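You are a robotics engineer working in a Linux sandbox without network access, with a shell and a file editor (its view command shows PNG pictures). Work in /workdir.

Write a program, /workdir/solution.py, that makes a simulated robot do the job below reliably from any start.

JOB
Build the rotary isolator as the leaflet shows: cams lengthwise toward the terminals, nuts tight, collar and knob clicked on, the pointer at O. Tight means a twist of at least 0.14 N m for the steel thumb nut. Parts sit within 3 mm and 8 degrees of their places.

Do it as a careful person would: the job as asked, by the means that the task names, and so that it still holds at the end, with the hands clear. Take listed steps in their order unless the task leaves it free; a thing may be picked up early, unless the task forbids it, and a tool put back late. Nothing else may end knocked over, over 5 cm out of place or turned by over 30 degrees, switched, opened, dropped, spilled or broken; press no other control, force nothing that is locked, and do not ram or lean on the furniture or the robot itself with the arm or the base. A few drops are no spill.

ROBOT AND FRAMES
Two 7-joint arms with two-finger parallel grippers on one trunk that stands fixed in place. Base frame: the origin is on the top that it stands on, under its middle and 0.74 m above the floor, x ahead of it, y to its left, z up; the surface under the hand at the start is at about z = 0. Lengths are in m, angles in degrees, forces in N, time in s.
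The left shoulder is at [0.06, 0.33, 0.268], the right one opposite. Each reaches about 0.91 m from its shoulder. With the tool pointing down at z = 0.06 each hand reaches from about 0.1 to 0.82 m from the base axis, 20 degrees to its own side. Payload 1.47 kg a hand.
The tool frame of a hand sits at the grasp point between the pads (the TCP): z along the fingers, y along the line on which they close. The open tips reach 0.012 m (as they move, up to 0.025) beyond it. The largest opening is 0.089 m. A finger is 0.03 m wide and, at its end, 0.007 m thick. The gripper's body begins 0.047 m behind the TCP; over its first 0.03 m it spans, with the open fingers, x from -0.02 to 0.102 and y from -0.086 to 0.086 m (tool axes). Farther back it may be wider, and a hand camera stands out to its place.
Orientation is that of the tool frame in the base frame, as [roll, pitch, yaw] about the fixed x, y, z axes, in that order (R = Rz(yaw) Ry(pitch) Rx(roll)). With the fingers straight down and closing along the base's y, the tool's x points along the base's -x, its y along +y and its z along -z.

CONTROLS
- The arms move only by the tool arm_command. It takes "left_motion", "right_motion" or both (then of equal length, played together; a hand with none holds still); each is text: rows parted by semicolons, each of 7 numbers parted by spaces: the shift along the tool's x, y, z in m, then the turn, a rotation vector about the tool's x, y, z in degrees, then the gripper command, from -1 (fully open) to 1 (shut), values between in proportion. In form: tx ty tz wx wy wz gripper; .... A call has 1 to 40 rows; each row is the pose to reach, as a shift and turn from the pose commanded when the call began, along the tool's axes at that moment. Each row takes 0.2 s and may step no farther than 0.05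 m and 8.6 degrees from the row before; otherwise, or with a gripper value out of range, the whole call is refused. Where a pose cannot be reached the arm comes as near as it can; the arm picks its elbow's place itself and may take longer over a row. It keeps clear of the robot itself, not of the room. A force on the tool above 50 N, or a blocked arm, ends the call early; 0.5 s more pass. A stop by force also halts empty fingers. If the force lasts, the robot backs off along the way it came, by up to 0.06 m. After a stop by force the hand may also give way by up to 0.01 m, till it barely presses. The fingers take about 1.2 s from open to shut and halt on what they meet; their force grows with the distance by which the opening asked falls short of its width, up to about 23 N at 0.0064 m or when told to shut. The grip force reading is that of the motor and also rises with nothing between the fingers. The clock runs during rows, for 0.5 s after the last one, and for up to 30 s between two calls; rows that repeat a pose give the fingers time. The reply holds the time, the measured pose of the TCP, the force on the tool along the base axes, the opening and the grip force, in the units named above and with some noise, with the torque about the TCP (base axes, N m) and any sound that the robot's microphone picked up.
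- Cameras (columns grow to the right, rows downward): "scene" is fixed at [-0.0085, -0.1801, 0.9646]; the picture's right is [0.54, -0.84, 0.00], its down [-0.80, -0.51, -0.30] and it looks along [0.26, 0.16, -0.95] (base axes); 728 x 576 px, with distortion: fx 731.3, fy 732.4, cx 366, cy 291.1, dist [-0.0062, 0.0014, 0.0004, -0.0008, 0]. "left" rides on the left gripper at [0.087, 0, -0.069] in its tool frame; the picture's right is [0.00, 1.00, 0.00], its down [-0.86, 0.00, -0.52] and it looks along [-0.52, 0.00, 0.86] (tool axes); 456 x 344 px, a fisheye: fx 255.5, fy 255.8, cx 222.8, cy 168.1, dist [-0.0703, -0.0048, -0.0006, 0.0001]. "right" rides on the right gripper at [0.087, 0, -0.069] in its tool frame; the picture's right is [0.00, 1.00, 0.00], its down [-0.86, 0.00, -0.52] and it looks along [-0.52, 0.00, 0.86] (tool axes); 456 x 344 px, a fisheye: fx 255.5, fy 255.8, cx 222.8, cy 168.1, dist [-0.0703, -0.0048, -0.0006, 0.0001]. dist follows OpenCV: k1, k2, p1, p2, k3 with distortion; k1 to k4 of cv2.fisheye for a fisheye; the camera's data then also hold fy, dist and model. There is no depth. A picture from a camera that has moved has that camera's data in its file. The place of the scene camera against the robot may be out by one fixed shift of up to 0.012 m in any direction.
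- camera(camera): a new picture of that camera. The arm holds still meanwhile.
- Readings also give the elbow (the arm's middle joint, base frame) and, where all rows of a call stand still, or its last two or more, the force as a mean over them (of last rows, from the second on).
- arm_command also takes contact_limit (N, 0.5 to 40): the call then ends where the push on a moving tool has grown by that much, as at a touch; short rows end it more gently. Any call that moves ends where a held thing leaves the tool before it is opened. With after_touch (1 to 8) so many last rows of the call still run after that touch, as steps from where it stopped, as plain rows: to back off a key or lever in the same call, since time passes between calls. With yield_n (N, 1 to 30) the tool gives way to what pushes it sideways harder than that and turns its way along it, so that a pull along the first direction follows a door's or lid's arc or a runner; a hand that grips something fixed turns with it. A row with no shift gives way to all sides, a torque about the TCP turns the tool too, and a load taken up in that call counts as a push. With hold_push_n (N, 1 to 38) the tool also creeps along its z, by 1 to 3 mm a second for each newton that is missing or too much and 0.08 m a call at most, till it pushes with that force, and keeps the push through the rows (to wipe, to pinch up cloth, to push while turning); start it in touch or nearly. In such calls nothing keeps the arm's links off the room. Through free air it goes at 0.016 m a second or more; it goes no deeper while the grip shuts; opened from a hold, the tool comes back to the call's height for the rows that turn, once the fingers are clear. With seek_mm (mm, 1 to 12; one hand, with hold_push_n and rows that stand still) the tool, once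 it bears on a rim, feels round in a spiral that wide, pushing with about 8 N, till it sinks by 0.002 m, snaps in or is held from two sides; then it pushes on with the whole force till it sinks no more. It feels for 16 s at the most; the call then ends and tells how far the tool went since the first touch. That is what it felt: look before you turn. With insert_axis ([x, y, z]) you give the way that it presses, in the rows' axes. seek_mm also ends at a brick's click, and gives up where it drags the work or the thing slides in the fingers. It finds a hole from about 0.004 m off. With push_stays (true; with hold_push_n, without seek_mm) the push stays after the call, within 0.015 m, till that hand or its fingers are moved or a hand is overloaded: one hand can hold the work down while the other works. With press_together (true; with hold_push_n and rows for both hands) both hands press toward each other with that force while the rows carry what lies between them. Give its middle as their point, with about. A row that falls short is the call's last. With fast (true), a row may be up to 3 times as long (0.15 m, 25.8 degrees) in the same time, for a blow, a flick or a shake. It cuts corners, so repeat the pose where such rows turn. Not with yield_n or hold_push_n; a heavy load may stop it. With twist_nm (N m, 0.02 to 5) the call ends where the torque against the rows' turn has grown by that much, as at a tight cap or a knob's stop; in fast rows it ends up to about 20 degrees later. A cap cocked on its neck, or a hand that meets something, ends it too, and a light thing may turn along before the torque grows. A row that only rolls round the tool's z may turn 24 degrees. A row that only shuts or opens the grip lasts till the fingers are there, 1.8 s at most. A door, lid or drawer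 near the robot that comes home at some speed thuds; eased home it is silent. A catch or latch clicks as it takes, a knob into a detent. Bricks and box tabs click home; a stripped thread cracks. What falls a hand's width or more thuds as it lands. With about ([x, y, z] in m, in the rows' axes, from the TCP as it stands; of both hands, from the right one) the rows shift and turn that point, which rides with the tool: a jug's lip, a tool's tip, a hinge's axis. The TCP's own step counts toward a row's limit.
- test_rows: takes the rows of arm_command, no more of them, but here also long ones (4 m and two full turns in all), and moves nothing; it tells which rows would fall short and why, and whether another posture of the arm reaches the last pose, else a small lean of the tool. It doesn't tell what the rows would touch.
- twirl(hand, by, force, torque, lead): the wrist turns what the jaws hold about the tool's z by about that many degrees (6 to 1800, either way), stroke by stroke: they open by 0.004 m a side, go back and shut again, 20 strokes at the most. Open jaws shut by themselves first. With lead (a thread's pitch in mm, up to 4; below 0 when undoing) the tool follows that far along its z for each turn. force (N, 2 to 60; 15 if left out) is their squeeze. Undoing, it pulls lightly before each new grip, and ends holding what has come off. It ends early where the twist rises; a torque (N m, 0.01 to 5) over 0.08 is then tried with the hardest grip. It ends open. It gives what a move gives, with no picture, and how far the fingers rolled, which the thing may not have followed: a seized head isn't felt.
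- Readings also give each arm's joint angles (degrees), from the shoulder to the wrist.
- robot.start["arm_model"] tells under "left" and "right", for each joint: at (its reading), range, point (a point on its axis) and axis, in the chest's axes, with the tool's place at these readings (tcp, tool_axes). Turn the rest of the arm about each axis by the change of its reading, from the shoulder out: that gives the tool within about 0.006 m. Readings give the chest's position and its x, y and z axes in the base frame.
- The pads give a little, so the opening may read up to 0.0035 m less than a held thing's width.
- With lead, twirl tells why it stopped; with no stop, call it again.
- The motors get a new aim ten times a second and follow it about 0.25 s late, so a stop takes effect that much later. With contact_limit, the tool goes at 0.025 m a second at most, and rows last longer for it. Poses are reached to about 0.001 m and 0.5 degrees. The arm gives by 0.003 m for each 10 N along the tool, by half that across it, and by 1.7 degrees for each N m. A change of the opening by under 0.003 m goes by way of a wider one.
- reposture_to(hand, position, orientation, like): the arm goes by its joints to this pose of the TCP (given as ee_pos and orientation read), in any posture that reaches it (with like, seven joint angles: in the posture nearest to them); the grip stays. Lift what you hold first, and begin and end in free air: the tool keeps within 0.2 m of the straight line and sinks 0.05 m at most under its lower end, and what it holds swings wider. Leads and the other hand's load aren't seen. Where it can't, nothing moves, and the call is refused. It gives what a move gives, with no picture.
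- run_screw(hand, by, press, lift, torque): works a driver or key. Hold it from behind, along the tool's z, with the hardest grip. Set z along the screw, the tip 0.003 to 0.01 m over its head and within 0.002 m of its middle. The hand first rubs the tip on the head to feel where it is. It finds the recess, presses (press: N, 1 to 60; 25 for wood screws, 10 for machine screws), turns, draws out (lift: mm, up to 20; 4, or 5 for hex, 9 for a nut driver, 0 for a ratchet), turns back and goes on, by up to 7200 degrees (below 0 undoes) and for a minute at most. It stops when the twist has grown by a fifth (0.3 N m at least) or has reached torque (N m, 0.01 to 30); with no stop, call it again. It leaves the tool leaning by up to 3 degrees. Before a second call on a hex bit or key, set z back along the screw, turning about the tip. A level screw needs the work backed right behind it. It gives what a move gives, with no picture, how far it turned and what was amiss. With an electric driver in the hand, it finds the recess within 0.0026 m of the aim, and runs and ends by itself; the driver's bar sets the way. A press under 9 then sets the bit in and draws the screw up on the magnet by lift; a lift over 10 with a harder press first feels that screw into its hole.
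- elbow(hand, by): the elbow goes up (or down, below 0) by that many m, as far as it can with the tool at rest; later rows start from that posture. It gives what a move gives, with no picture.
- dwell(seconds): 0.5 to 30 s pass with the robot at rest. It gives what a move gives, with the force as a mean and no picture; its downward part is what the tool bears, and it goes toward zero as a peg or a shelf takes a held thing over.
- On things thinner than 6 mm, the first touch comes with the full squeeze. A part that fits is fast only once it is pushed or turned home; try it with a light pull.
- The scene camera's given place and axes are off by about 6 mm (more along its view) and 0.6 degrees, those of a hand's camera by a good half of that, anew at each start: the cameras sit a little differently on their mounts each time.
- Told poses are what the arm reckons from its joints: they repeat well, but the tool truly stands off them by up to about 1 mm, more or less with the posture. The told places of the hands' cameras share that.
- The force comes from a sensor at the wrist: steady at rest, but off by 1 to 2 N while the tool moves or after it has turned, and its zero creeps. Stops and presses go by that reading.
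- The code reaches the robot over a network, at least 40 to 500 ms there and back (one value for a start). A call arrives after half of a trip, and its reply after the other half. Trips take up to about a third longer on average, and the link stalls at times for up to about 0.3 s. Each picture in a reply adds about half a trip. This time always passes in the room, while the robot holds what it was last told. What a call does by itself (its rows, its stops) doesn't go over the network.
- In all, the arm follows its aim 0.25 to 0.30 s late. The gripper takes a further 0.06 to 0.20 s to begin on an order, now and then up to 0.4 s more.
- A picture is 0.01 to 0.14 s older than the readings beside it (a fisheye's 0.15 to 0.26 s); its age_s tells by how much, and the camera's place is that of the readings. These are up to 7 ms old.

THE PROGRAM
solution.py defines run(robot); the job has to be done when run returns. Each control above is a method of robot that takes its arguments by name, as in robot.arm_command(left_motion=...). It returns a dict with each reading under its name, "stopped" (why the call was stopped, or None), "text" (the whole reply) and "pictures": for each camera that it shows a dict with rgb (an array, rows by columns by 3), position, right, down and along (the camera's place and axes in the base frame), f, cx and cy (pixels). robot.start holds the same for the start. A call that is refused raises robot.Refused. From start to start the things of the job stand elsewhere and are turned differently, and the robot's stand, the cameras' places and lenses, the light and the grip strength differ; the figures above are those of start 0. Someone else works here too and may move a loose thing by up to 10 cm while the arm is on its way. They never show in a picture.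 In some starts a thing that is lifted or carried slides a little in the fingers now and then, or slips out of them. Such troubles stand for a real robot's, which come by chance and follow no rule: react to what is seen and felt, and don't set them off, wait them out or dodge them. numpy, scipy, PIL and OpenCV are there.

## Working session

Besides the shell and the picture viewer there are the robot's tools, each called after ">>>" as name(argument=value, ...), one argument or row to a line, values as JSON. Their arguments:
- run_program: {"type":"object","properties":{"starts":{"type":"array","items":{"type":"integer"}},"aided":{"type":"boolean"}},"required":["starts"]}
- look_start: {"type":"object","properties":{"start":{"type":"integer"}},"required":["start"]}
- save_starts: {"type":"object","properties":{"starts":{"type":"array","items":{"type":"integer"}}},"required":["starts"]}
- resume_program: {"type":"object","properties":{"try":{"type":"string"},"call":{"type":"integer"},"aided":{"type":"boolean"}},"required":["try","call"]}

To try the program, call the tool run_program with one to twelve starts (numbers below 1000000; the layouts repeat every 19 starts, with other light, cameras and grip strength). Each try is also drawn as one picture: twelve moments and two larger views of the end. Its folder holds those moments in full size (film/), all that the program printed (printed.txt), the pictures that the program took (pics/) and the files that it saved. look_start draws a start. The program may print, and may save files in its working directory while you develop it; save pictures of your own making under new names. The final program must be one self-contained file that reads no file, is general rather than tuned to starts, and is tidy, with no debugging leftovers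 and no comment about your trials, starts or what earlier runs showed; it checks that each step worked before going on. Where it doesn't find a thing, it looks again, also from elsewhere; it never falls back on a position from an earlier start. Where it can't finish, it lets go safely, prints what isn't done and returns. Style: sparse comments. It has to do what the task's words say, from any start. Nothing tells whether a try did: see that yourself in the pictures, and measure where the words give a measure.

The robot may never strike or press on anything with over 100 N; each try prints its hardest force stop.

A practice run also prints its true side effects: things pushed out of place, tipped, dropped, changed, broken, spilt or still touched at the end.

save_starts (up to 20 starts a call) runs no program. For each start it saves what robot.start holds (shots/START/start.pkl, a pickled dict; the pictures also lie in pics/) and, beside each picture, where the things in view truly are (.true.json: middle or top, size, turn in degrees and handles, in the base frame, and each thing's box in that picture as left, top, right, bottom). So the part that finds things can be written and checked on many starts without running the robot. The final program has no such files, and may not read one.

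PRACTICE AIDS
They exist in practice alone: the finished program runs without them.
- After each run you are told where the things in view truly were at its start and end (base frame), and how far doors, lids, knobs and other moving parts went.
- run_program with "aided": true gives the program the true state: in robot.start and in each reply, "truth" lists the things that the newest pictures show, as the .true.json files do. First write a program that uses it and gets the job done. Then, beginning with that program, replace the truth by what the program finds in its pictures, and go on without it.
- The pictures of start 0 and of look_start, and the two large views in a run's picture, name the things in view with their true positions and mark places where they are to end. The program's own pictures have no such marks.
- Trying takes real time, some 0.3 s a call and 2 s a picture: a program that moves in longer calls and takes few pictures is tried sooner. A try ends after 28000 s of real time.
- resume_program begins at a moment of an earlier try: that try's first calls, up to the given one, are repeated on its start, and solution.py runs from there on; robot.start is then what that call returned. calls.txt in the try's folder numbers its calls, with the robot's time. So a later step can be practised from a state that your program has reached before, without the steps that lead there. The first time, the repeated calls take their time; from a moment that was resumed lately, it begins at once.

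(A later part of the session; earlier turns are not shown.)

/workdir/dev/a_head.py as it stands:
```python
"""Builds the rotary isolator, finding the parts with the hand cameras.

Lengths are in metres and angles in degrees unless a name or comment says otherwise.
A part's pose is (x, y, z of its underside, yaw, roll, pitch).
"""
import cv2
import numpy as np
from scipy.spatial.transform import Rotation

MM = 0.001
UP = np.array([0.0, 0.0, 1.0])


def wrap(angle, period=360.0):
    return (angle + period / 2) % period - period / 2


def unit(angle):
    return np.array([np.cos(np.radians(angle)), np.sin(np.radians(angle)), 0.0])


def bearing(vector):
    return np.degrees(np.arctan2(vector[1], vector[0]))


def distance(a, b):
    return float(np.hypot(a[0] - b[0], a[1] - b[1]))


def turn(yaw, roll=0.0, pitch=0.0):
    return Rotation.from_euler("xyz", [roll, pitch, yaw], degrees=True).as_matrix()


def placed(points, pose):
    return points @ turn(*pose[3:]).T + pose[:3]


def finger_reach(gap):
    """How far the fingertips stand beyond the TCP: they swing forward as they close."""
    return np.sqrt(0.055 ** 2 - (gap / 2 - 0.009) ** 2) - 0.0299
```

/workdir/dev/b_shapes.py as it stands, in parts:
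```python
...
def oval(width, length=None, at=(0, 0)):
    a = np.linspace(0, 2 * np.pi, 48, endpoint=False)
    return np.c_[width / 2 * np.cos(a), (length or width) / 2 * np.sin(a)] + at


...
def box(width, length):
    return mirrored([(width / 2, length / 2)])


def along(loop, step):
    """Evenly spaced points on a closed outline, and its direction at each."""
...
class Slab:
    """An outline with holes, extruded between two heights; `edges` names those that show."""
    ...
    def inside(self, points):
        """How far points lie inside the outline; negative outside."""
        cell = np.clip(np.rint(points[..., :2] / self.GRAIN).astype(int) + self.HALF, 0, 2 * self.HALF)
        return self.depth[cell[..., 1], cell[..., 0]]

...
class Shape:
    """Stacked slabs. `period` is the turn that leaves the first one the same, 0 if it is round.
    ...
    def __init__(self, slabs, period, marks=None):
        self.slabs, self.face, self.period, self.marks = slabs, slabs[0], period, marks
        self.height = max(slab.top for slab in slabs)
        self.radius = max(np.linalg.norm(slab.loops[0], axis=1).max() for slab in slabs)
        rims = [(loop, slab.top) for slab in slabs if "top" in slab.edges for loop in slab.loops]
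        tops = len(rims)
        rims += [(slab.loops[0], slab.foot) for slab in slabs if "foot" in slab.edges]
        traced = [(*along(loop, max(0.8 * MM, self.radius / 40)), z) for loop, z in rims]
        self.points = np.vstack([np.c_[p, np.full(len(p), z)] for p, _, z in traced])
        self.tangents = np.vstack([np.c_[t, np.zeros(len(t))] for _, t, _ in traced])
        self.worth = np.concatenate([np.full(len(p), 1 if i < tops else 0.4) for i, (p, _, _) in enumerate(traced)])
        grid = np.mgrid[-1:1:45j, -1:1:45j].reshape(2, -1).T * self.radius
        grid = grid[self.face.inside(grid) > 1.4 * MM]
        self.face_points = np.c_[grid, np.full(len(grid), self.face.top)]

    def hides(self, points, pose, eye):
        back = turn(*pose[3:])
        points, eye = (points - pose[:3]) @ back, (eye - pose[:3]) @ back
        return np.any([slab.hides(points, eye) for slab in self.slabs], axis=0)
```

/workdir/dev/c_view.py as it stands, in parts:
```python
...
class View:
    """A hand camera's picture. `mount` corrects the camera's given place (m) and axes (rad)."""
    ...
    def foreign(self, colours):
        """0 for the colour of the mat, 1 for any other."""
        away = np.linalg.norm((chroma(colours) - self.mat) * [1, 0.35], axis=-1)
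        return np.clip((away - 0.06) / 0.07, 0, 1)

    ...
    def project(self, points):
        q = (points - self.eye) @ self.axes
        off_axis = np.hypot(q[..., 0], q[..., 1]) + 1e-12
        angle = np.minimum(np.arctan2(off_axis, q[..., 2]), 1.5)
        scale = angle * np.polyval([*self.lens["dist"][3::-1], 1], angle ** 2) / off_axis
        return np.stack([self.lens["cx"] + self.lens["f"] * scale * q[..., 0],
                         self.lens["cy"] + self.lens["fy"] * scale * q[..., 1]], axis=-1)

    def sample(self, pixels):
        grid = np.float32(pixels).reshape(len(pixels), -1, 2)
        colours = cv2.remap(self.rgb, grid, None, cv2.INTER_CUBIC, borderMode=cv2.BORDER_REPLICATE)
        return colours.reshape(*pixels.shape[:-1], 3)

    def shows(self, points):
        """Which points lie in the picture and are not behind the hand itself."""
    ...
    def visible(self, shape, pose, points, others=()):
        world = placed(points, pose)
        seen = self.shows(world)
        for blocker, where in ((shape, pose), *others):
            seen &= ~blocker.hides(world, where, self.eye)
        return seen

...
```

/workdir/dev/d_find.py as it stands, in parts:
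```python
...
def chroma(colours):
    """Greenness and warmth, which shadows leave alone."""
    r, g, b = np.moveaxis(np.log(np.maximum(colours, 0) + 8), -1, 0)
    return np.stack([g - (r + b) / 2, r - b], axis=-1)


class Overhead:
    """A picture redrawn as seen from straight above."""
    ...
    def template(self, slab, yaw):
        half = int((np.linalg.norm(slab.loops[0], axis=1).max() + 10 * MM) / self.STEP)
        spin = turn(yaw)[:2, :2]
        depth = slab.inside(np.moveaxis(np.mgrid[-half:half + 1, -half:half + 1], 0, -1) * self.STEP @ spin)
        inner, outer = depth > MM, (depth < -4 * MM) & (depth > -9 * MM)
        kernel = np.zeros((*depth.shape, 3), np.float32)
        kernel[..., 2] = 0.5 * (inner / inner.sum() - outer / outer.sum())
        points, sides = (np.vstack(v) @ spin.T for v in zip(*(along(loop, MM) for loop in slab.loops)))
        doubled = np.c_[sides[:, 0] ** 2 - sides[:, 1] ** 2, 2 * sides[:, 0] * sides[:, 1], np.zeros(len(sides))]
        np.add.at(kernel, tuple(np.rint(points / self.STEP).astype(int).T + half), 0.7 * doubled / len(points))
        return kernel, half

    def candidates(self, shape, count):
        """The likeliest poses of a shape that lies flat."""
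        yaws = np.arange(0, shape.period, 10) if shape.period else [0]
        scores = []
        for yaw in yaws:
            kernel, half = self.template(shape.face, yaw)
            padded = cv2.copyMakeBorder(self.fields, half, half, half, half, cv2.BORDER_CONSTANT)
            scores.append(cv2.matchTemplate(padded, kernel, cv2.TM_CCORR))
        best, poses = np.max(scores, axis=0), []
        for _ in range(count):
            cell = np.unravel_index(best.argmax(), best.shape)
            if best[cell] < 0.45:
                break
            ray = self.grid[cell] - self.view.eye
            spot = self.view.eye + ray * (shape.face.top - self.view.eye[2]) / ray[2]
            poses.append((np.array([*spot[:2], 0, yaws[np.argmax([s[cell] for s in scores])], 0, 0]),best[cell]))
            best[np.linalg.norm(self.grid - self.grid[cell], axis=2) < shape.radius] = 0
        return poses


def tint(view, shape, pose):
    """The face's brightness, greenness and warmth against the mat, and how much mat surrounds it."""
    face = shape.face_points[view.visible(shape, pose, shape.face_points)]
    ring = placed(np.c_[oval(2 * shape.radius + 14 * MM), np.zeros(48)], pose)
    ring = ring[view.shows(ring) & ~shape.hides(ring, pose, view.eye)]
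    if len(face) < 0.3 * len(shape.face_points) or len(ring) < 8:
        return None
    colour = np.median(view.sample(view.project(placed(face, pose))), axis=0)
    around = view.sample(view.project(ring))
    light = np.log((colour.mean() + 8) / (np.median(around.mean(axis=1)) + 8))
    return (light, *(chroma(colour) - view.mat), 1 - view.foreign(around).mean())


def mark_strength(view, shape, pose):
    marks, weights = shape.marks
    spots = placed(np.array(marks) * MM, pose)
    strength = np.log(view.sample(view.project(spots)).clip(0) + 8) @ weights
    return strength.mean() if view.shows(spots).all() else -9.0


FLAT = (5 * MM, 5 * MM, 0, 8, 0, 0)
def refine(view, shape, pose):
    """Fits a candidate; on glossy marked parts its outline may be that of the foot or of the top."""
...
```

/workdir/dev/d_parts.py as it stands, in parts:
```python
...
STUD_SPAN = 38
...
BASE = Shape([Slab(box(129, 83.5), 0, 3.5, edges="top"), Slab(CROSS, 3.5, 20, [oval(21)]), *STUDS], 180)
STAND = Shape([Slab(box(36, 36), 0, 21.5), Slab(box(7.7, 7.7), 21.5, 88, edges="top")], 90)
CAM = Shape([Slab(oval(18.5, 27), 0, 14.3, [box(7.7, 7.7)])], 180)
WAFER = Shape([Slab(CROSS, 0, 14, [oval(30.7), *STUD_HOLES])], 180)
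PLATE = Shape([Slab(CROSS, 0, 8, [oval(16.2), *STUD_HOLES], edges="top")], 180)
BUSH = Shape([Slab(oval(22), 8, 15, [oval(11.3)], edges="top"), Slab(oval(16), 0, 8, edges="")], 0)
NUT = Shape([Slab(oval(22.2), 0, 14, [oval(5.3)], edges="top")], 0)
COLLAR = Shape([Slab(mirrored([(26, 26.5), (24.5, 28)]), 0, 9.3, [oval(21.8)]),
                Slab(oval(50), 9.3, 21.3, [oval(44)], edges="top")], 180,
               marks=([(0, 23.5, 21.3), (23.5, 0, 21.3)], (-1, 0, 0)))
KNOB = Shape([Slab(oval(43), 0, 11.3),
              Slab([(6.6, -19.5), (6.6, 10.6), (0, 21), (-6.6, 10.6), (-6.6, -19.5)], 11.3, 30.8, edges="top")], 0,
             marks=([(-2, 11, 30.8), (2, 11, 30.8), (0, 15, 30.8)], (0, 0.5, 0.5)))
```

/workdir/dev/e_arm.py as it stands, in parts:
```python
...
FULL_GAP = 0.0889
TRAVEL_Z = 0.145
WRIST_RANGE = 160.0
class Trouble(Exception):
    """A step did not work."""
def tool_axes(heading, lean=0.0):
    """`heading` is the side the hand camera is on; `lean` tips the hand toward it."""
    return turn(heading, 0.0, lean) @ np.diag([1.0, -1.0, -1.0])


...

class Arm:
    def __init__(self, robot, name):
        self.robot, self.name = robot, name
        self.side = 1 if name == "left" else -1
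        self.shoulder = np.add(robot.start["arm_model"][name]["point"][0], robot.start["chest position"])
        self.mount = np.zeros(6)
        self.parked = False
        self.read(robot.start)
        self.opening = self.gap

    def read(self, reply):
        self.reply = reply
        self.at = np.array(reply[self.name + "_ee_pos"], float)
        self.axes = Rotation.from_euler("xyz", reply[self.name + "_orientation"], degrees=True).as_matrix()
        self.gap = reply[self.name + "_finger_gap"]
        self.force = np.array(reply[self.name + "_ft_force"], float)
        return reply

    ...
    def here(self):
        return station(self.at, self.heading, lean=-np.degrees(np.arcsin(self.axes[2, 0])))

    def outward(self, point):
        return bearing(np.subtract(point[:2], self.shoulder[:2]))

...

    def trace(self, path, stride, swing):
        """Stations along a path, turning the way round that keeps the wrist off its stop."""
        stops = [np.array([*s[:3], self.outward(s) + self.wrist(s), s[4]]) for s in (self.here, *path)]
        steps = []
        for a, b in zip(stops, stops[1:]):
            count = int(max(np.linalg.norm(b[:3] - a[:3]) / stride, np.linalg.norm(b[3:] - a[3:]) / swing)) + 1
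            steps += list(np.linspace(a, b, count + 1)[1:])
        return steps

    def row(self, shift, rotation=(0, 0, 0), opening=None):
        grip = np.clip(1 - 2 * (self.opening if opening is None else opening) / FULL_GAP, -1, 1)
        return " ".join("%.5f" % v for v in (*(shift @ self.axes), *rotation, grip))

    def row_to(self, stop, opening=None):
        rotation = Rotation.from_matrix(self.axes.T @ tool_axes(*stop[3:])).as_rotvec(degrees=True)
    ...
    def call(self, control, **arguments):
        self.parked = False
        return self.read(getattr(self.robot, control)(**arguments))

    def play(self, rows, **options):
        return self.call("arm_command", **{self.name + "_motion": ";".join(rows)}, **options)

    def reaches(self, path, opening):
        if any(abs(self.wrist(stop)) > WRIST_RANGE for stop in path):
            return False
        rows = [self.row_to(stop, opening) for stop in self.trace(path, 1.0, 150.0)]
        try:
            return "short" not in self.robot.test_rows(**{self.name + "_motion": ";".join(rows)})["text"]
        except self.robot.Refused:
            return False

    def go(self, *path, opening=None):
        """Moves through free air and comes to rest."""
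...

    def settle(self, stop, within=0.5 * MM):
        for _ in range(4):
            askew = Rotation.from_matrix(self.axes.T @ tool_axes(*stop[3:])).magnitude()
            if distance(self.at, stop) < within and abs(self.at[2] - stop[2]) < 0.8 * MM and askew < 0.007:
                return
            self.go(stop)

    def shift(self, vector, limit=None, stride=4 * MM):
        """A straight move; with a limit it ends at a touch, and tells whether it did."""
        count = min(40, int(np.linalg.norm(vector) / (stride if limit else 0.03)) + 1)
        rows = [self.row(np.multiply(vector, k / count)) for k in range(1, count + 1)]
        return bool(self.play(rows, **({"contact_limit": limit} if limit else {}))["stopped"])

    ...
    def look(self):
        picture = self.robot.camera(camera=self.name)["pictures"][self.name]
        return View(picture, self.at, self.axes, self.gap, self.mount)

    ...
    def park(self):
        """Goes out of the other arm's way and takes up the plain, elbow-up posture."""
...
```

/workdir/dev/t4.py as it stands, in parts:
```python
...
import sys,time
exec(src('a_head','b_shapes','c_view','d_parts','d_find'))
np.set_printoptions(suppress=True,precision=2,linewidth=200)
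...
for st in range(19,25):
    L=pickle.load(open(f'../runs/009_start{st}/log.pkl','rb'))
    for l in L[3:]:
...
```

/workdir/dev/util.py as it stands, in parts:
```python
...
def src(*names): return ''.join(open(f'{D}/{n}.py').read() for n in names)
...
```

View /workdir/v/a.png

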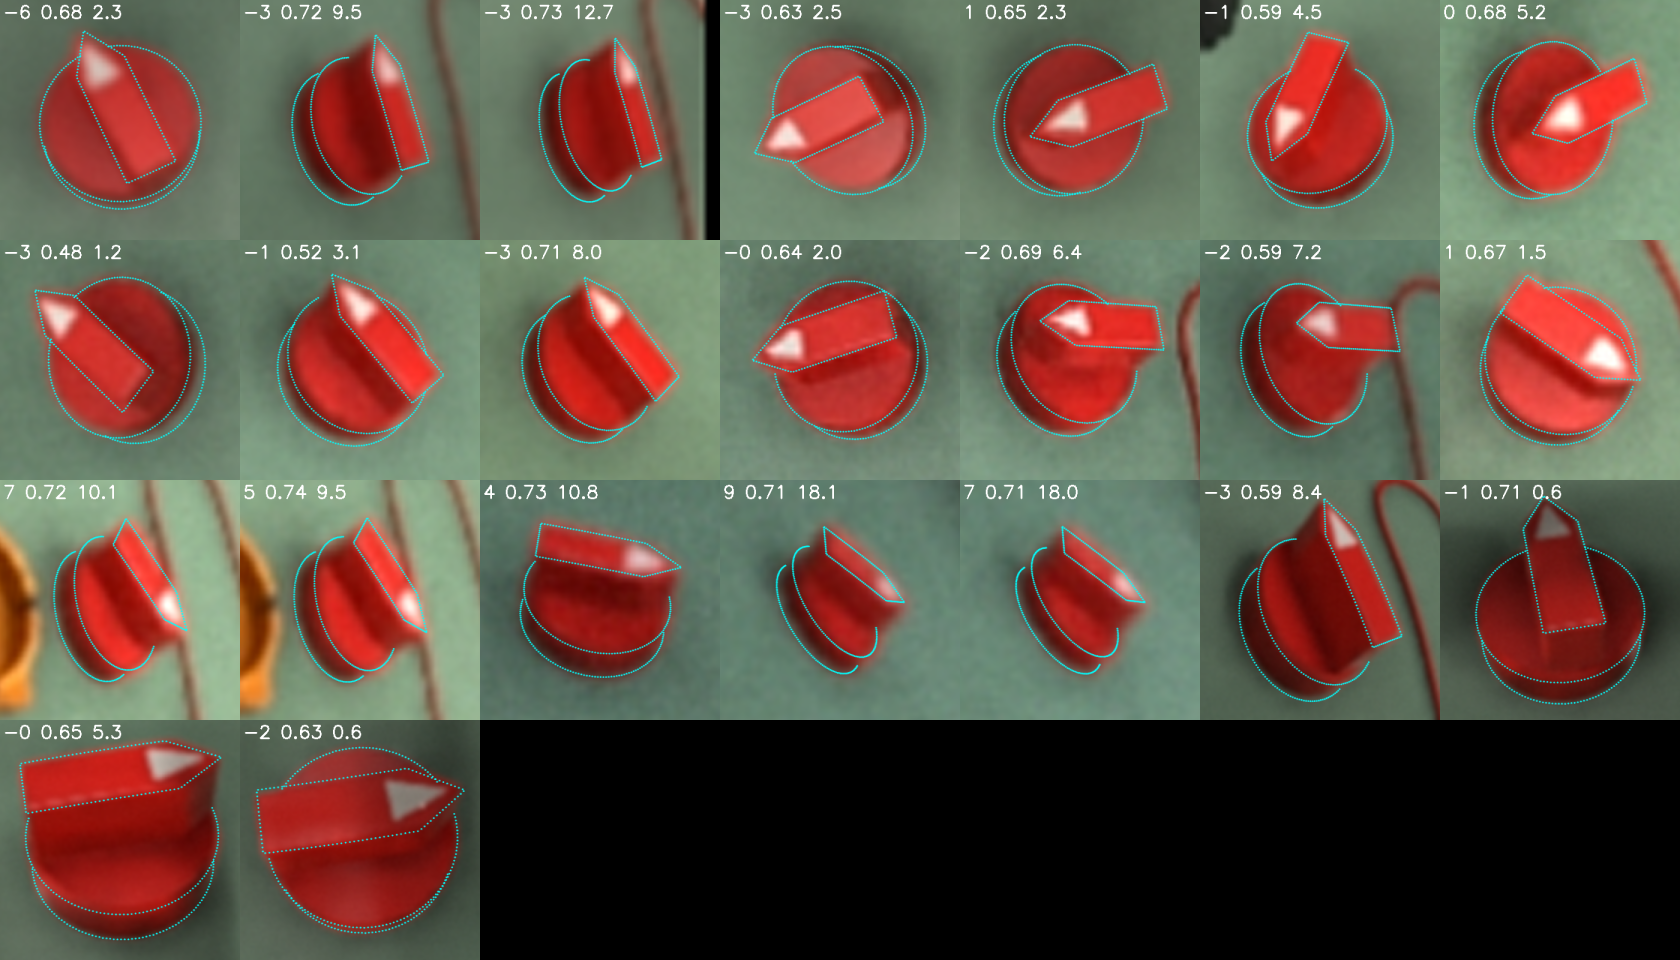

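```bash
cd /workdir/dev; python3 - <<'EOF'
s=open('b_shapes.py').read()
s=s.replace('''        grid = np.mgrid[-1:1:45j''','''        self.hull = np.vstack([np.c_[p, np.full(len(p), slab.top)]
                               for slab in slabs for p in along(slab.loops[0], 3 * MM)[:1]])
        grid = np.mgrid[-1:1:45j''')
s=s.replace('''    def hides(self, points, pose, eye):''','''    def covers(self, points, pose, margin):
        local = (points - pose[:3]) @ turn(*pose[3:])
        return (self.face.inside(local) > -margin) | (np.linalg.norm(local[..., :2], axis=-1) < 16 * MM)

    def hides(self, points, pose, eye):''')
open('b_shapes.py','w').write(s)
s=open('d_parts.py').read()
s=s.replace('''STAND = Shape([Slab(box(36, 36), 0, 21.5), Slab(box(7.7, 7.7), 21.5, 88, edges="top")], 90)
''','''STAND = Shape([Slab(box(36, 36), 0, 21.5)], 90)
SPINDLE = Shape([Slab(box(7.7, 7.7), 0, 84)], 90)
SPINDLE_IN_STAND = Shape([STAND.face, Slab(box(7.7, 7.7), 21.5, 88, edges="top")], 90)
''')
s=s.rstrip()+'''

ANY, NEUTRAL = (-9, 9), (-0.35, 0.35)


class Kind:
    """A kind of part: its colour against the mat, and how it is gripped.

    A grip is (x, y, direction along the pads, width) on the part, in mm, with the tips `tips` mm
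    above its underside. The first grip is the one to fit it with; the others only serve to fetch it.
    """

    def __init__(self, name, shape, match, light=ANY, green=ANY, warm=NEUTRAL, tips=5, grips=()):
        self.name, self.shape, self.match = name, shape, match
        self.colour = np.array([light, green, warm])
        self.tips, self.grips = tips * MM, grips

    def has_colour(self, colour):
        return bool(((self.colour[:, 0] <= colour) & (colour <= self.colour[:, 1])).all())


CROSS_GRIPS = [(0, 0, 0, 54), (10, 0, 0, 54), (-10, 0, 0, 54), (0, 31, 90, 54), (0, -31, 90, 54)]
KINDS = {kind.name: kind for kind in (
    Kind("base", BASE, 0.6),
    Kind("spindle", SPINDLE_IN_STAND, 0.5, green=(-0.25, 0), warm=(0.4, 1), tips=50, grips=[(0, 0, 0, 8)]),
    Kind("cam", CAM, 0.72, light=(0.2, 9), grips=[(0, 0, 90, 18.5), (0, 0, 0, 27), (0, 0, 50, 23), (0, 0, 130, 23)]),
    Kind("brown wafer", WAFER, 0.55, green=(-0.4, -0.08), warm=(0.4, 1.15), grips=CROSS_GRIPS),
    Kind("black wafer", WAFER, 0.55, light=(-9, -0.2), grips=CROSS_GRIPS),
    Kind("grey wafer", WAFER, 0.55, light=(-0.2, 9), grips=CROSS_GRIPS),
    Kind("top plate", PLATE, 0.6, tips=2, grips=CROSS_GRIPS),
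    Kind("bush", BUSH, 0.72, green=(-0.12, 0.5), warm=(0.35, 2.5), tips=8.5, grips=[(0, 0, 0, 22)]),
    Kind("nut", NUT, 0.72, tips=5, grips=[(0, 0, 0, 22)]),
    Kind("collar", COLLAR, 0.45, green=(-0.3, 0.5), warm=(1.1, 9), tips=3, grips=[(0, 0, 0, 56), (0, 0, 90, 52)]),
    Kind("knob", KNOB, 0.45, green=(-9, -0.42), warm=(0.6, 9), tips=15, grips=[(0, -2, 90, 13)]))}


'''
open('d_parts.py','w').write(s)

s=open('d_find.py').read()
s=s.replace('''        doubled = np.c_''','''        doubled = np.c_''').replace("0, 0]),best[cell]))","0, 0]), best[cell]))")
s=s.replace('''    def candidates(self, shape, count):
        """The likeliest poses of a shape that lies flat."""''','''    def candidates(self, shape, least):
        """The likeliest poses of a shape that lies flat, and how well it matches there."""''').replace("for _ in range(count):","for _ in range(8):").replace("if best[cell] < 0.45:","if best[cell] < least:")
a=s.index('def tint'); b=s.index('def mark_strength')
s=s[:a]+'''def tint(view, shape, pose):
    """The face's brightness, greenness and warmth against the mat; NaN unless it lies in plain view."""
    face = shape.face_points[view.visible(shape, pose, shape.face_points)]
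    ring = placed(np.c_[oval(2 * shape.radius + 14 * MM), np.zeros(48)], pose)
    ring = ring[view.shows(ring) & ~shape.hides(ring, pose, view.eye)]
    if len(face) < 10 or len(ring) < 16 or view.shows(placed(shape.points, pose)).mean() < 0.85:
        return np.full(3, np.nan)
    colour = np.median(view.sample(view.project(placed(face, pose))), axis=0)
    around = view.sample(view.project(ring))
    mat = around[view.foreign(around) < 0.5]
    if len(mat) < 0.45 * len(around):
        return np.full(3, np.nan)
    return np.array([np.log((colour.mean() + 8) / (np.median(mat.mean(axis=1)) + 8)), *(chroma(colour) - view.mat)])


'''+s[b:]
s+='''class Thing:
    def __init__(self, kind, pose, quality, view):
        self.kind, self.shape, self.pose, self.quality, self.view = kind, kind.shape, pose, quality, view

    def overlaps(self, other):
        return any(a.shape.covers(b.pose[:3], a.pose, 5 * MM) for a, b in ((self, other), (other, self)))


def recognise(overhead, kinds):
    view, found = overhead.view, []
    for shape in dict.fromkeys(kind.shape for kind in kinds):
        alike = [kind for kind in kinds if kind.shape is shape]
        for rough, match in overhead.candidates(shape, alike[0].match):
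            if any(kind.has_colour(tint(view, shape, rough)) for kind in alike):
                pose, score = refine(view, shape, rough)
                colour = tint(view, shape, pose)
                found += [Thing(kind, pose, match + score, view) for kind in alike
                          if score > 0.42 and kind.has_colour(colour)]
    things = []
    for thing in sorted(found, key=lambda t: -t.quality - 20 * t.shape.radius * (t.shape.radius > 20 * MM)):
        if not any(thing.overlaps(other) for other in things):
            things.append(thing)
    return things


class Bench:
    """What lies where: loose things, fixed ones, and where bare mat has been seen."""
    CELL = 4 * MM

    def __init__(self):
        self.loose, self.fixed, self.last_place = [], [], {}
        self.cells = np.moveaxis(np.mgrid[-0.12:0.72:self.CELL, -0.64:0.64:self.CELL, 0:1], 0, -1)[:, :, 0]
        self.bare = np.zeros(self.cells.shape[:2], bool)

    def scan(self, view, centre, reach, kinds):
        near = view.shows(self.cells) & (np.linalg.norm(self.cells - view.eye, axis=2) < 2.3 * view.eye[2])
        self.bare |= near & (view.foreign(view.sample(view.project(self.cells))) < 0.3)
        self.loose = [thing for thing in self.loose if not self.has_gone(thing, view)]
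        for new in recognise(Overhead(view, centre, reach), kinds):
            spot = new.pose[None, :3] + new.shape.face.top * UP
            if any(shape.covers(spot, pose, 0)[0] or shape.hides(spot, pose, view.eye)[0] for shape, pose in self.fixed):
                continue
            rivals = [old for old in self.loose if old.overlaps(new)]
            if all(old.kind is new.kind or old.quality < new.quality + 0.1 for old in rivals):
                self.loose = [old for old in self.loose if old not in rivals] + [new]
                self.last_place[new.kind] = new.pose

    @staticmethod
    def has_gone(thing, view):
        face = placed(thing.shape.face_points, thing.pose)
        plain = view.shows(face).all() and distance(thing.pose, view.eye) < 1.2 * view.eye[2]
        return plain and view.foreign(view.sample(view.project(face))).mean() < 0.25

    def best(self, kind):
        return max((thing for thing in self.loose if thing.kind is kind), key=lambda t: t.quality, default=None)

    def obstacles(self, but=None):
        """Points on everything but one thing; whatever is unknown is taken to rise steeply from its rim."""
        known = self.fixed + [(thing.shape, thing.pose) for thing in self.loose]
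        unknown = ~self.bare
        for shape, pose in known:
            unknown &= ~shape.covers(self.cells, pose, 12 * MM)
        inward = self.CELL * cv2.distanceTransform(np.uint8(unknown), cv2.DIST_L2, 3)[unknown]
        rest = np.c_[self.cells[unknown][:, :2], 5 * MM + 1.9 * inward][inward < 0.09]
        return np.vstack([rest] + [placed(shape.hull, pose) for shape, pose in known if not (but and pose is but.pose)])


'''
open('d_find.py','w').write(s)

s=open('e_arm.py').read()
a=s.index('    def trace'); b=s.index('    def row(')
s=s[:a]+'''    def trace(self, path, stride, swing):
        """Stations along a path; it curves round the shoulder and keeps the wrist off its stop."""
        stops = [np.array([distance(s, self.shoulder), self.outward(s), s[2], self.wrist(s), s[4]])
                 for s in (self.here, *path)]
        steps = []
        for a, b in zip(stops, stops[1:]):
            radial, around, rise, twist, tip = b - a
            length = np.linalg.norm([radial, np.radians(around) * max(a[0], b[0]), rise])
            count = int(max(length / stride, np.hypot(around + twist, tip) / swing)) + 1
            steps += [station(self.shoulder + r * unit(angle), angle + wrist, z, lean)
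                      for r, angle, z, wrist, lean in np.linspace(a, b, count + 1)[1:]]
        return steps

'''+s[b:]
s=s.replace("self.trace(path, 1.0, 150.0)","self.trace(path, 0.15, 45.0)")
s=s.replace('''class Arm:
''','''def room(stop, opening, obstacles):
    """How near the hand comes to any obstacle on its way down to a station."""
    p = (obstacles - stop[:3]) @ tool_axes(*stop[3:])
    tip, pad = finger_reach(opening), opening / 2
    blocks = ((-0.016, 0.016, pad + 0.008, tip), (-0.016, 0.016, pad + 0.015, tip - 0.008),
              (-0.018, 0.018, pad + 0.022, tip - 0.035), (-0.022, 0.022, max(pad + 0.045, 0.062), tip - 0.046),
              (-0.04, 0.108, 0.045, -0.046))
    gaps = [np.linalg.norm(np.maximum(0, [np.maximum(back - p[:, 0], p[:, 0] - front), np.abs(p[:, 1]) - side,
                                          p[:, 2] - end]), axis=0) for back, front, side, end in blocks]
    return float(np.min(gaps, initial=1.0))


class Arm:
''')
open('e_arm.py','w').write(s)
EOF
cat > f_job.py <<'EOF'
# ---------------------------------------------------------------- the job

class Lost(Trouble):
    """The part in the hand has slid or has left it."""


class Hold:
    """Where a part sits in the hand."""

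    def __init__(self, arm, kind, shape, pose):
        self.arm, self.kind, self.shape = arm, kind, shape
        self.offset, self.spin = (pose[:3] - arm.at) @ arm.axes, arm.axes.T @ turn(*pose[3:])
        self.facing, self.lean, self.gap = arm.heading - pose[3], arm.here[4], arm.gap

    def pose(self):
        roll, pitch, yaw = Rotation.from_matrix(self.arm.axes @ self.spin).as_euler("xyz", degrees=True)
        return np.array([*(self.arm.at + self.arm.axes @ self.offset), yaw, roll, pitch])

    def station(self, point, yaw):
        heading = yaw + self.facing
        return station(point[:3] - tool_axes(heading, self.lean) @ self.offset, heading, lean=self.lean)


class Grasp:
    def __init__(self, arm, kind, grip, flip, lean):
        self.arm, self.kind, self.grip, self.flip, self.lean = arm, kind, grip, flip, lean
        self.width = grip[3] * MM
        self.opening = self.width + 15 * MM
        self.fetch = lean > 0 or grip != kind.grips[0]

    def station(self, pose):
        heading = pose[3] + self.grip[2] + self.flip
        corner = 15 * MM * np.sin(np.radians(self.lean))
        tips = max(self.kind.tips, max(self.kind.tips - 3 * MM, 2 * MM) + corner)
        middle = placed(np.array([self.grip[0] * MM, self.grip[1] * MM, tips]), pose)
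        return station(middle - finger_reach(self.width) * tool_axes(heading, self.lean)[:, 2], heading, lean=self.lean)


def raised(stop, z):
    return station(stop, stop[3], z, stop[4])


# Per step: the part, its seat along the studs' line and its height there, and the height where it first meets a post.
STEPS = [("spindle", 0, 8, 20), ("cam", 0, 20, 92), ("brown wafer", 0, 20, 78), ("cam", 0, 34, 92),
         ("black wafer", 0, 34, 78), ("cam", 0, 48, 92), ("grey wafer", 0, 48, 78), ("top plate", 0, 62, 78),
         ("bush", 0, 62, 92), ("nut", STUD_SPAN, 70, 78), ("nut", -STUD_SPAN, 70, 78),
         ("collar", 0, 70, 84), ("knob", 0, 80, 92)]

# Places for the left hand to look from, as (x, y, z, heading, lean); mirrored for the right.
LOOKOUTS = [(0.36, 0.30, 0.22, -160, 10), (0.34, 0.04, 0.22, 180, 10), (0.19, 0.13, 0.20, -120, 10),
            (0.27, 0.36, 0.22, 0, 0)]
MORE_LOOKOUTS = [(0.42, 0.16, 0.20, 180, 5), (0.22, 0.10, 0.20, 0, 0), (0.40, 0.44, 0.20, -120, 5),
                 (0.24, 0.46, 0.20, -60, 5), (0.30, 0.24, 0.20, -90, 5), (0.13, 0.10, 0.20, -30, 5)]


class Job:
    def __init__(self, robot):
        self.robot = robot
        self.arms = [Arm(robot, "right"), Arm(robot, "left")]
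        self.bench = Bench()
        self.wanted = [name for name, *_ in STEPS]
        self.base = {}
        self.hold = None

    def use(self, arm):
        for other in self.arms:
            if other is not arm:
                other.park()
        return arm

    def kinds(self):
        return [KINDS[name] for name in dict.fromkeys(self.wanted + ["base"] * (not self.base))]

    # ---- looking

    def look_from(self, arm, lookout):
        x, y, z, heading, lean = lookout
        stop = station((x, arm.side * y, z), arm.side * heading, lean=lean)
        if self.use(arm).reaches([stop], FULL_GAP):
            arm.go(stop, opening=FULL_GAP)
            view = arm.look()
            self.bench.scan(view, view.eye - 0.06 * arm.axes[:, 0], 0.3, self.kinds())

    def find(self, kind):
        last = self.bench.last_place.get(kind, np.array([0.3, 0.0]))
        places = [(arm, lookout) for lookout in LOOKOUTS + MORE_LOOKOUTS for arm in self.arms]
        places.sort(key=lambda p: distance(last, (p[1][0], p[0].side * p[1][1])) + 0.1 * (p[0].side * last[1] < 0))
        while not self.bench.best(kind):
            if not places:
                raise Trouble("the %s was not found" % kind.name)
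            self.look_from(*places.pop(0))
        return self.bench.best(kind)

    def calibrate(self, arm, rough):
        """Finds the base as this arm reckons it, and how its camera sits, from views all round it."""
        views = []
        for heading, back in ((180, 0), (90, 0.05), (0, 0), (-90, 0), (180, 0.04)):
            stop = station(rough[:3] - back * unit(180), -arm.side * heading, 0.13)
            if self.use(arm).reaches([stop], FULL_GAP):
                arm.go(stop, opening=FULL_GAP)
                views.append(arm.look())
        pose, score = fit(BASE, views, rough, (0.01, 0.01, 0, 3, 0, 0), (8, 5, 3, 2, 1.5, 1.5), mount=arm.mount)
        if len(views) < 3 or score < 0.5:
            raise Trouble("the base was not seen clearly")
        return max((pose, pose + [0, 0, 0, 180, 0, 0]), key=lambda p: self.lettering(views, p))

    @staticmethod
    def lettering(views, pose):
        """How much print shows where the base has its FRONT label."""
        line = placed(np.c_[np.linspace(-10, 10, 41), np.full(41, -35.5), np.full(41, 3.5)] * MM, pose)
        return np.mean([np.abs(np.diff(np.log(view.sample(view.project(line))[:, 1].clip(0) + 8))).mean()
                        for view in views if view.shows(line).all() and not BASE.hides(line, pose, view.eye).any()]
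                       or [0])

    def survey(self):
        for arm in self.arms:
            arm.park()
        for arm in self.arms:
            for lookout in LOOKOUTS:
                self.look_from(arm, lookout)
        rough = self.find(KINDS["base"]).pose
        for arm in self.arms[::-1]:
            self.base[arm] = self.calibrate(arm, rough)
        self.bench.loose = [thing for thing in self.bench.loose if thing.kind.name != "base"]
        self.bench.fixed.append((BASE, np.array(self.base[self.arms[0]])))

    # ---- picking up and putting down

    def plan(self, thing, refused):
        obstacles = self.bench.obstacles(but=thing)
        obstacles = obstacles[np.linalg.norm(obstacles[:, :2] - thing.pose[:2], axis=1) < 0.17]
        step = 90 if thing.kind.name == "spindle" else 180 if thing.shape.period or thing.shape.marks else 15
        options = []
        for arm, grip, flip, lean in product(self.arms, thing.kind.grips, range(0, 360, step), (0, 6, 12, 18)):
            grasp = Grasp(arm, thing.kind, grip, flip, lean)
            stop = grasp.station(thing.pose)
            stretch = distance(stop[:3] + 0.3 * np.sin(np.radians(lean)) * unit(stop[3]), arm.shoulder)
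            across = -arm.side * stop[1]
            if stretch < 0.17 or across > 0.15 or abs(arm.wrist(stop)) > WRIST_RANGE:
                continue
            if grasp.fetch and thing.kind.name == "spindle":
                continue
            spare = room(stop, grasp.opening, obstacles)
            cost = (5 * grasp.fetch + 0.1 * lean + 10 * max(0, across + 0.03) + abs(arm.wrist(stop)) / 200
                    + 60 * max(0, 0.21 - stretch) + 300 * max(0, 0.012 - spare) + 10 * (spare < 2 * MM)
                    + 0.3 * arm.parked + 8 * sum(a is arm and np.allclose(s, stop, atol=0.01) for a, s in refused))
            options.append((cost, grasp, stop))
        for _, grasp, stop in sorted(options, key=lambda option: option[0])[:60]:
            if self.use(grasp.arm).reaches([raised(stop, TRAVEL_Z), stop], grasp.opening):
                return grasp
        raise Trouble("the %s is out of reach" % thing.kind.name)

    def grab(self, kind, refused):
        """One attempt to take a part from where it lies; gives the grasp that was used."""
        thing = self.find(kind)
        grasp = self.plan(thing, refused)
        arm, planned = grasp.arm, thing.pose
        arm.go(raised(grasp.station(planned), TRAVEL_Z), opening=FULL_GAP)
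        above = arm.look()
        self.bench.loose.remove(thing)
        self.bench.scan(above, planned, 0.17, self.kinds())
        thing = next((t for t in self.bench.loose if t.kind is kind and distance(t.pose, planned) < 15 * MM), None)
        if thing is None:
            return None
        period = 360 if thing.shape.marks else thing.shape.period
        thing.pose[3] = planned[3] + (wrap(thing.pose[3] - planned[3], period) if period else 0)
        if abs(thing.pose[3] - planned[3]) > 12:
            return None
        stop = grasp.station(thing.pose)
        arm.go(raised(stop, max(stop[2], thing.shape.height + 0.035)), opening=max(grasp.opening, 0.06))
        close = arm.look()
        pose, score = fit(thing.shape, [close], thing.pose, FLAT)
        if score < 0.4 or distance(pose, thing.pose) > 4 * MM:
            self.bench.loose.remove(thing)
            arm.go(raised(stop, TRAVEL_Z))
            return None
        pose = fit(thing.shape, [above, close], pose, (2 * MM, 2 * MM, 0.5 * MM, 3, 0, 0), (2, 1.5))[0]
        pose[2] = 0
        stop = grasp.station(pose)
        arm.opening = grasp.opening
        arm.settle(raised(stop, max(stop[2], thing.shape.height + 0.029)), least=1)
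        if not arm.shift(stop[:3] - arm.at, limit=5):
            arm.settle(stop)
            arm.grip(0)
            if abs(arm.gap - grasp.width) < (5 if grasp.fetch else 2.5) * MM:
                self.take(grasp, thing, pose)
                return grasp
            arm.grip(grasp.opening)
        refused.append((arm, grasp.station(thing.pose)))
        arm.go(raised(arm.here, TRAVEL_Z))
        return None

    def take(self, grasp, thing, pose):
        """Notes a gripped part, which the jaws have centred and squared."""
        arm, shape = grasp.arm, thing.shape
        self.bench.loose.remove(thing)
        if shape is SPINDLE_IN_STAND:
            self.bench.fixed.append((STAND, pose.copy()))
            shape, pose[2] = SPINDLE, 4 * MM
        pose[:3] += arm.axes[:, 1] * ((arm.at - grasp.station(pose)[:3]) @ arm.axes[:, 1])
        if shape is not CAM:
            pose[3] = arm.heading - grasp.grip[2] - grasp.flip
        self.hold = Hold(arm, thing.kind, shape, pose)

    def carry(self, *path):
        arm = self.hold.arm
        try:
            arm.go(*path)
        finally:
            if arm.gap < self.hold.gap - 5 * MM:
                self.bench.last_place[self.hold.kind] = arm.at
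                self.hold = None
                raise Lost("a part left the %s hand" % arm.name)

    def travel_z(self):
        return max(TRAVEL_Z, 0.112 + self.hold.offset[2])

    def release(self, slack=8 * MM):
        arm = self.hold.arm
        arm.grip(arm.gap + slack)
        self.hold = None
        arm.go(raised(arm.here, max(TRAVEL_Z, arm.at[2] + 0.03)))

    def put_down(self):
        """Sets the part in the hand on bare mat where it is easy to take again."""
        hold, arm = self.hold, self.hold.arm
        obstacles = self.bench.obstacles()
        spots = np.array([(x, arm.side * y, 0) for x in np.arange(0.14, 0.45, 0.015) for y in np.arange(-0.05, 0.45, 0.015)])
        spots = spots[[distance(s, arm.shoulder) > 0.245 and np.hypot(*s[:2]) > 0.17 for s in spots]]
        free = cKDTree(obstacles[:, :2]).query(spots[:, :2])[0] - hold.shape.radius
        merit = np.minimum(free, 0.045) - 0.03 * np.linalg.norm(spots[:, :2] - arm.at[:2], axis=1)
        for spot, twist in product(spots[np.argsort(-merit)[:12]], (0, 45, -45, 90, -90)):
            stop = hold.station(spot, arm.outward(spot) + twist - hold.facing)
            path = [raised(stop, self.travel_z()), raised(stop, stop[2] + 0.02)]
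            if room(stop, hold.gap + 8 * MM, obstacles) > 6 * MM and arm.reaches(path + [stop], hold.gap):
                self.carry(*path)
                arm.shift(-0.022 * UP, limit=3, stride=1.5 * MM)
                pose = hold.pose() * [1, 1, 0, 1, 0, 0]
                self.bench.loose.append(Thing(hold.kind, pose, 2.5, None))
                self.bench.last_place[hold.kind] = pose
                return self.release(14 * MM)
        raise Trouble("there is no room to put the %s down" % hold.kind.name)

    def pick(self, kind):
        refused = []
        for _ in range(10):
            grasp = self.grab(kind, refused)
            if grasp:
                self.carry(raised(grasp.arm.here, self.travel_z()))
                if not grasp.fetch:
                    return
                self.put_down()
        raise Trouble("the %s could not be picked up" % kind.name)

    # ---- fitting

    def seat_for(self, across, height):
        """The part's pose on the base, the way round that suits the wrist."""
        hold, base = self.hold, self.base[self.hold.arm]
        point = placed(np.array([across, 0, height]) * MM, base)
        if hold.shape.marks:
            yaws = [base[3]]
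        elif hold.shape is SPINDLE:
            yaws = [base[3] + by - hold.facing for by in (90, 270)]
        elif hold.shape.period:
            yaws = [base[3], base[3] + 180]
        else:
            yaws = [base[3] + by - hold.facing for by in (0, 180)]
        yaw = min(yaws, key=lambda y: abs(hold.arm.wrist(hold.station(point, y))))
        return np.array([*point, yaw, 0, 0])

    def slid(self):
        hold = self.hold
        expected = hold.pose()
        pose, score = fit(hold.shape, [hold.arm.look()], expected, (3 * MM, 3 * MM, 1 * MM, 3, 3, 3))
        return False

    def lower(self, stop, z, limit, stride):
        """Goes down to a height; tells whether it got there."""
        arm = self.hold.arm
        arm.shift(raised(stop, z)[:3] - arm.at, limit, stride)
        return arm.at[2] < z + 1.5 * MM

    def seek(self, push):
        arm = self.hold.arm
        arm.play([arm.row(np.zeros(3))] * 2, hold_push_n=push, seek_mm=4)

    def insert(self, seat, entry):
        hold, arm = self.hold, self.hold.arm
        stop = hold.station(seat, seat[3])
        self.carry(raised(stop, self.travel_z()))
        if self.slid():
            raise Lost("the %s slid in the fingers" % hold.kind.name)
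        rim = stop[2] + entry - seat[2]
        self.carry(raised(stop, rim + 6 * MM))
        arm.settle(raised(stop, rim + 4 * MM))
        name = hold.kind.name
        if name == "nut":
            return self.screw(stop, rim)
        end = stop[2] + 0.5 * MM
        if hold.shape is CAM:
            end = max(end, 0.031 + finger_reach(hold.gap))
        if not self.lower(stop, max(end, rim - 6 * MM), 8, 1.5 * MM) or not self.lower(stop, end, 8, 3 * MM):
            self.seek(10)
        if name in ("collar", "knob"):
            arm.play([arm.row(np.zeros(3))] * 10, hold_push_n=25)
        if arm.at[2] > end + 2 * MM:
            raise Trouble("the %s did not go on" % name)
        self.release(6 * MM)

    def screw(self, stop, rim):
        arm = self.hold.arm
        self.lower(stop, rim - 3 * MM, 3, 1 * MM)
        for _ in range(4):
            reply = arm.call("twirl", hand=arm.name, by=1800, lead=1.0, torque=0.2)
            if reply["stopped"]:
                break
        self.release(6 * MM)

    def build(self):
        self.survey()
        for name, across, height, entry in STEPS:
            self.pick(KINDS[name])
            arm, shape, seat = self.hold.arm, self.hold.shape, self.seat_for(across, height)
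            self.insert(seat, entry * MM)
            arm.look()
            self.bench.fixed.append((shape, seat))
            self.wanted.pop(0)
        for arm in self.arms:
            arm.park()


def run(robot):
    job = Job(robot)
    try:
        job.build()
    except (Trouble, robot.Refused) as trouble:
        print("Stopped because %s. Not fitted: %s." % (trouble, ", ".join(job.wanted)))
EOF
python3 - <<'EOF'
s=open('a_head.py').read()
s=s.replace('import cv2\n','from itertools import product\n\nimport cv2\n').replace('from scipy.spatial.transform','from scipy.spatial import cKDTree\nfrom scipy.spatial.transform')
open('a_head.py','w').write(s)
s=open('e_arm.py').read()
s=s.replace('''    def settle(self, stop, within=0.5 * MM):
        for _ in range(4):
            askew = Rotation.from_matrix(self.axes.T @ tool_axes(*stop[3:])).magnitude()
            if distance(self.at, stop) < within and''','''    def settle(self, stop, least=0):
        for done in range(4):
            askew = Rotation.from_matrix(self.axes.T @ tool_axes(*stop[3:])).magnitude()
            if done >= least and distance(self.at, stop) < 0.5 * MM and''')
open('e_arm.py','w').write(s)
EOF
cat > z_debug.py <<'EOF'


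# ======== development instrumentation
import pickle as _pk, traceback as _tb, sys as _sys, time as _time
np.set_printoptions(suppress=True, precision=2, linewidth=200)
LOG = []
ST = dict(n=0, t=0.0, truth=None, job=None, tag='')
def P(*a): print('[%d %.0f]' % (ST['n'], ST['t']), *a, flush=True)
class Spy:
    def __init__(self, robot): self._r = robot; self.start = robot.start; self.Refused = robot.Refused
    def __getattr__(self, name):
        def f(**k):
            try: r = getattr(self._r, name)(**k)
            except self._r.Refused as e:
                P('REFUSED', name, str(e)[:200]); raise
            finally: ST['n'] += 1
            ST['t'] = r.get('time_s', ST['t'])
            if r.get('truth'): ST['truth'] = r['truth']
            if name != 'test_rows':
                extra = [l for l in r['text'].split('\n') if l.strip() and not any(l.startswith(p) for p in ('time_s', 'left_', 'right_', 'chest'))]
                opts = {a: b for a, b in k.items() if not a.endswith('motion') and a not in ('position', 'orientation', 'like')}
                if name != 'camera' and (extra or r.get('stopped') or name == 'twirl' or 'hold_push_n' in k):
                    h = k.get('hand') or ('left' if 'left_motion' in k else 'right')
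                    P(name, opts, 'at', np.array(r[h + '_ee_pos']) * 1000, 'F', r[h + '_ft_force'], 'T', r[h + '_torque'], 'gap', r[h + '_finger_gap'], '| stopped:', r.get('stopped'), '|', ' / '.join(extra)[:400])
            return r
        return f
def _look(self):
    r = self.robot.camera(camera=self.name)
    p = r["pictures"][self.name]
    j = ST['job']; h = j.hold
    LOG.append(dict(tag=_sys._getframe(1).f_code.co_name, step=len(STEPS) - len(j.wanted), arm=self.name, pic=p, at=self.at, axes=self.axes, gap=self.gap, mount=self.mount.copy(), truth=r.get('truth'), t=ST['t'], n=ST['n'],
                    hold=h.pose() if h else None, base=j.base.get(self)))
    return View(p, self.at, self.axes, self.gap, self.mount)
Arm.look = _look
def _true(name, pose):
    T = [t for t in ST['truth'] or [] if name.split()[0] in t['name'] and name.split()[-1] in t['name']]
    if not T: return ''
    t = min(T, key=lambda t: distance(t['centre'], pose))
    return 'truth %s z%s yaw %s tilt %s' % (np.array(t['centre'][:2]) * 1000, t.get('foot_top_z'), t.get('yaw'), t.get('tilt'))
def _wrap(cls, name, after=None, before=None):
    f = getattr(cls, name)
    def g(self, *a, **k):
        if before: before(self, *a, **k)
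        r = f(self, *a, **k)
        if after: after(self, r, *a, **k)
        return r
    setattr(cls, name, g)
def _pp(p): return '%s %s' % (np.array(p[:3]) * 1000, np.array(p[3:]).round(1))
_wrap(Job, 'calibrate', lambda s, r, arm, rough: P('base', arm.name, _pp(r), 'mount', arm.mount * 1000))
_wrap(Job, 'survey', lambda s, r: P('loose', '; '.join('%s %.0f,%.0f,%.0f q%.2f' % (t.kind.name, *(t.pose[:2] * 1000), t.pose[3], t.quality) for t in s.bench.loose)))
_wrap(Job, 'plan', lambda s, g, t, ref: P('plan', t.kind.name, g.arm.name, g.grip, 'lean', g.lean, _pp(g.station(t.pose)), 'room %.0f' % (1000 * room(g.station(t.pose), g.opening, s.bench.obstacles(but=t))), 'FETCH' * g.fetch))
_wrap(Job, 'grab', lambda s, g, k, ref: g or P('GRAB FAILED', k.name))
_wrap(Job, 'take', lambda s, r, g, t, p: P('take', t.kind.name, _pp(p), 'gap', g.arm.gap, 'offset', s.hold.offset * 1000, _true(t.kind.name, p)))
_wrap(Job, 'look_from', None, lambda s, arm, l: s.base and P('SEARCH', arm.name, l))
_wrap(Job, 'release', None, lambda s, *a: P('release', s.hold.kind.name, _pp(s.hold.pose()), 'F', s.hold.arm.force))
_wrap(Job, 'insert', None, lambda s, seat, e: P('== insert', s.hold.kind.name, _pp(seat)))
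_fit = fit
def fit(shape, views, pose, *a, **k):
    r = _fit(shape, views, pose, *a, **k)
    who = _sys._getframe(1).f_code.co_name
    if who in ('slid', 'seated', 'calibrate'):
        h = ST['job'].hold
        P('fit', who, 'd', _pp(r[0] - pose), 'score %.2f' % r[1], ('expected ' + _pp(pose) + _true(h.kind.name, pose)) if h else '')
    return r
_init = Job.__init__
def _job_init(self, robot): _init(self, robot); ST['job'] = self
Job.__init__ = _job_init
_run = run
def run(robot):
    t0 = _time.time()
    try: _run(Spy(robot))
    except Exception: print(_tb.format_exc())
    finally:
        _pk.dump(LOG, open('log.pkl', 'wb')); P('end; real %.0f s, %d pictures' % (_time.time() - t0, len(LOG)))
EOF
cat > mk.sh <<'EOF'
#!/bin/bash
cd /workdir/dev
cat a_head.py b_shapes.py c_view.py d_parts.py d_find.py e_arm.py f_job.py > ../solution.py
[ "$1" = final ] || cat z_debug.py $1 >> ../solution.py
python3 -c "exec(open('../solution.py').read())" && wc -l ../solution.py
EOF
chmod +x mk.sh; ./mk.sh
cat > t5.py <<'EOF'
from util import *
import sys,time
exec(src('a_head','b_shapes','c_view','d_parts','d_find'))
for st in map(int,sys.argv[1:]):
    L=pickle.load(open(f'../runs/009_start{st}/log.pkl','rb')); B=Bench(); t0=time.time()
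    for l in L[3:]:
        v=View(l[2],*l[4],0.089,np.zeros(6)); B.scan(v,v.eye-0.06*v.tool_axes[:,0],0.3,list(KINDS.values()))
    T=sum((l[3] for l in L[::-1]),[])
    print(st,round(time.time()-t0),len(B.loose),[(t.kind.name,n['name'],round(1000*distance(n['centre'],t.pose)),round(t.quality,2)) for t in B.loose for n in [min(T,key=lambda n:distance(n['centre'],t.pose))] if t.kind.name.replace('base','hub').split()[0] not in n['name'] or distance(n['centre'],t.pose)>.012], sorted(t.kind.name[:4] for t in B.loose))
    O=B.obstacles(); im=np.zeros((210,320),np.uint8); 
    for p in O: im[int((0.72-p[0])/.004)%210,int((.64-p[1])/.004)%320]=min(255,60+p[2]*1500)
    cv2.imwrite(f'/tmp/m{st}.png',im)
EOF
export OMP_NUM_THREADS=1; python3 t5.py 19 20 21 & python3 t5.py 22 23 24; wait; python3 -c "
import cv2,numpy as np
I=[cv2.imread(f'/tmp/m{s}.png') for s in range(19,25)]
cv2.imwrite('../v/a.png',cv2.resize(np.vstack([np.hstack(I[:3]),np.hstack(I[3:])]),None,fx=1.5,fy=1.5))"
```

```text
1052 ../solution.py
22 17 14 [('top plate', 'grey contact wafer', 2, np.float32(1.57))] ['base', 'blac', 'brow', 'bush', 'cam', 'cam', 'cam', 'coll', 'knob', 'nut', 'nut', 'spin', 'top ', 'top ']
23 17 11 [] ['base', 'blac', 'brow', 'cam', 'cam', 'coll', 'grey', 'knob', 'nut', 'spin', 'top ']
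24 17 14 [] ['base', 'blac', 'brow', 'bush', 'cam', 'cam', 'cam', 'coll', 'grey', 'knob', 'nut', 'nut', 'spin', 'top ']
19 17 14 [] ['base', 'blac', 'brow', 'bush', 'cam', 'cam', 'cam', 'coll', 'grey', 'knob', 'nut', 'nut', 'spin', 'top ']
20 17 14 [] ['base', 'blac', 'brow', 'bush', 'cam', 'cam', 'cam', 'coll', 'grey', 'knob', 'nut', 'nut', 'spin', 'top ']
21 17 14 [('top plate', 'grey contact wafer', 3, np.float32(1.54)), ('nut', 'brass bush', 2, np.float32(1.59))] ['base', 'blac', 'brow', 'cam', 'cam', 'cam', 'coll', 'knob', 'nut', 'nut', 'nut', 'spin', 'top ', 'top ']
```

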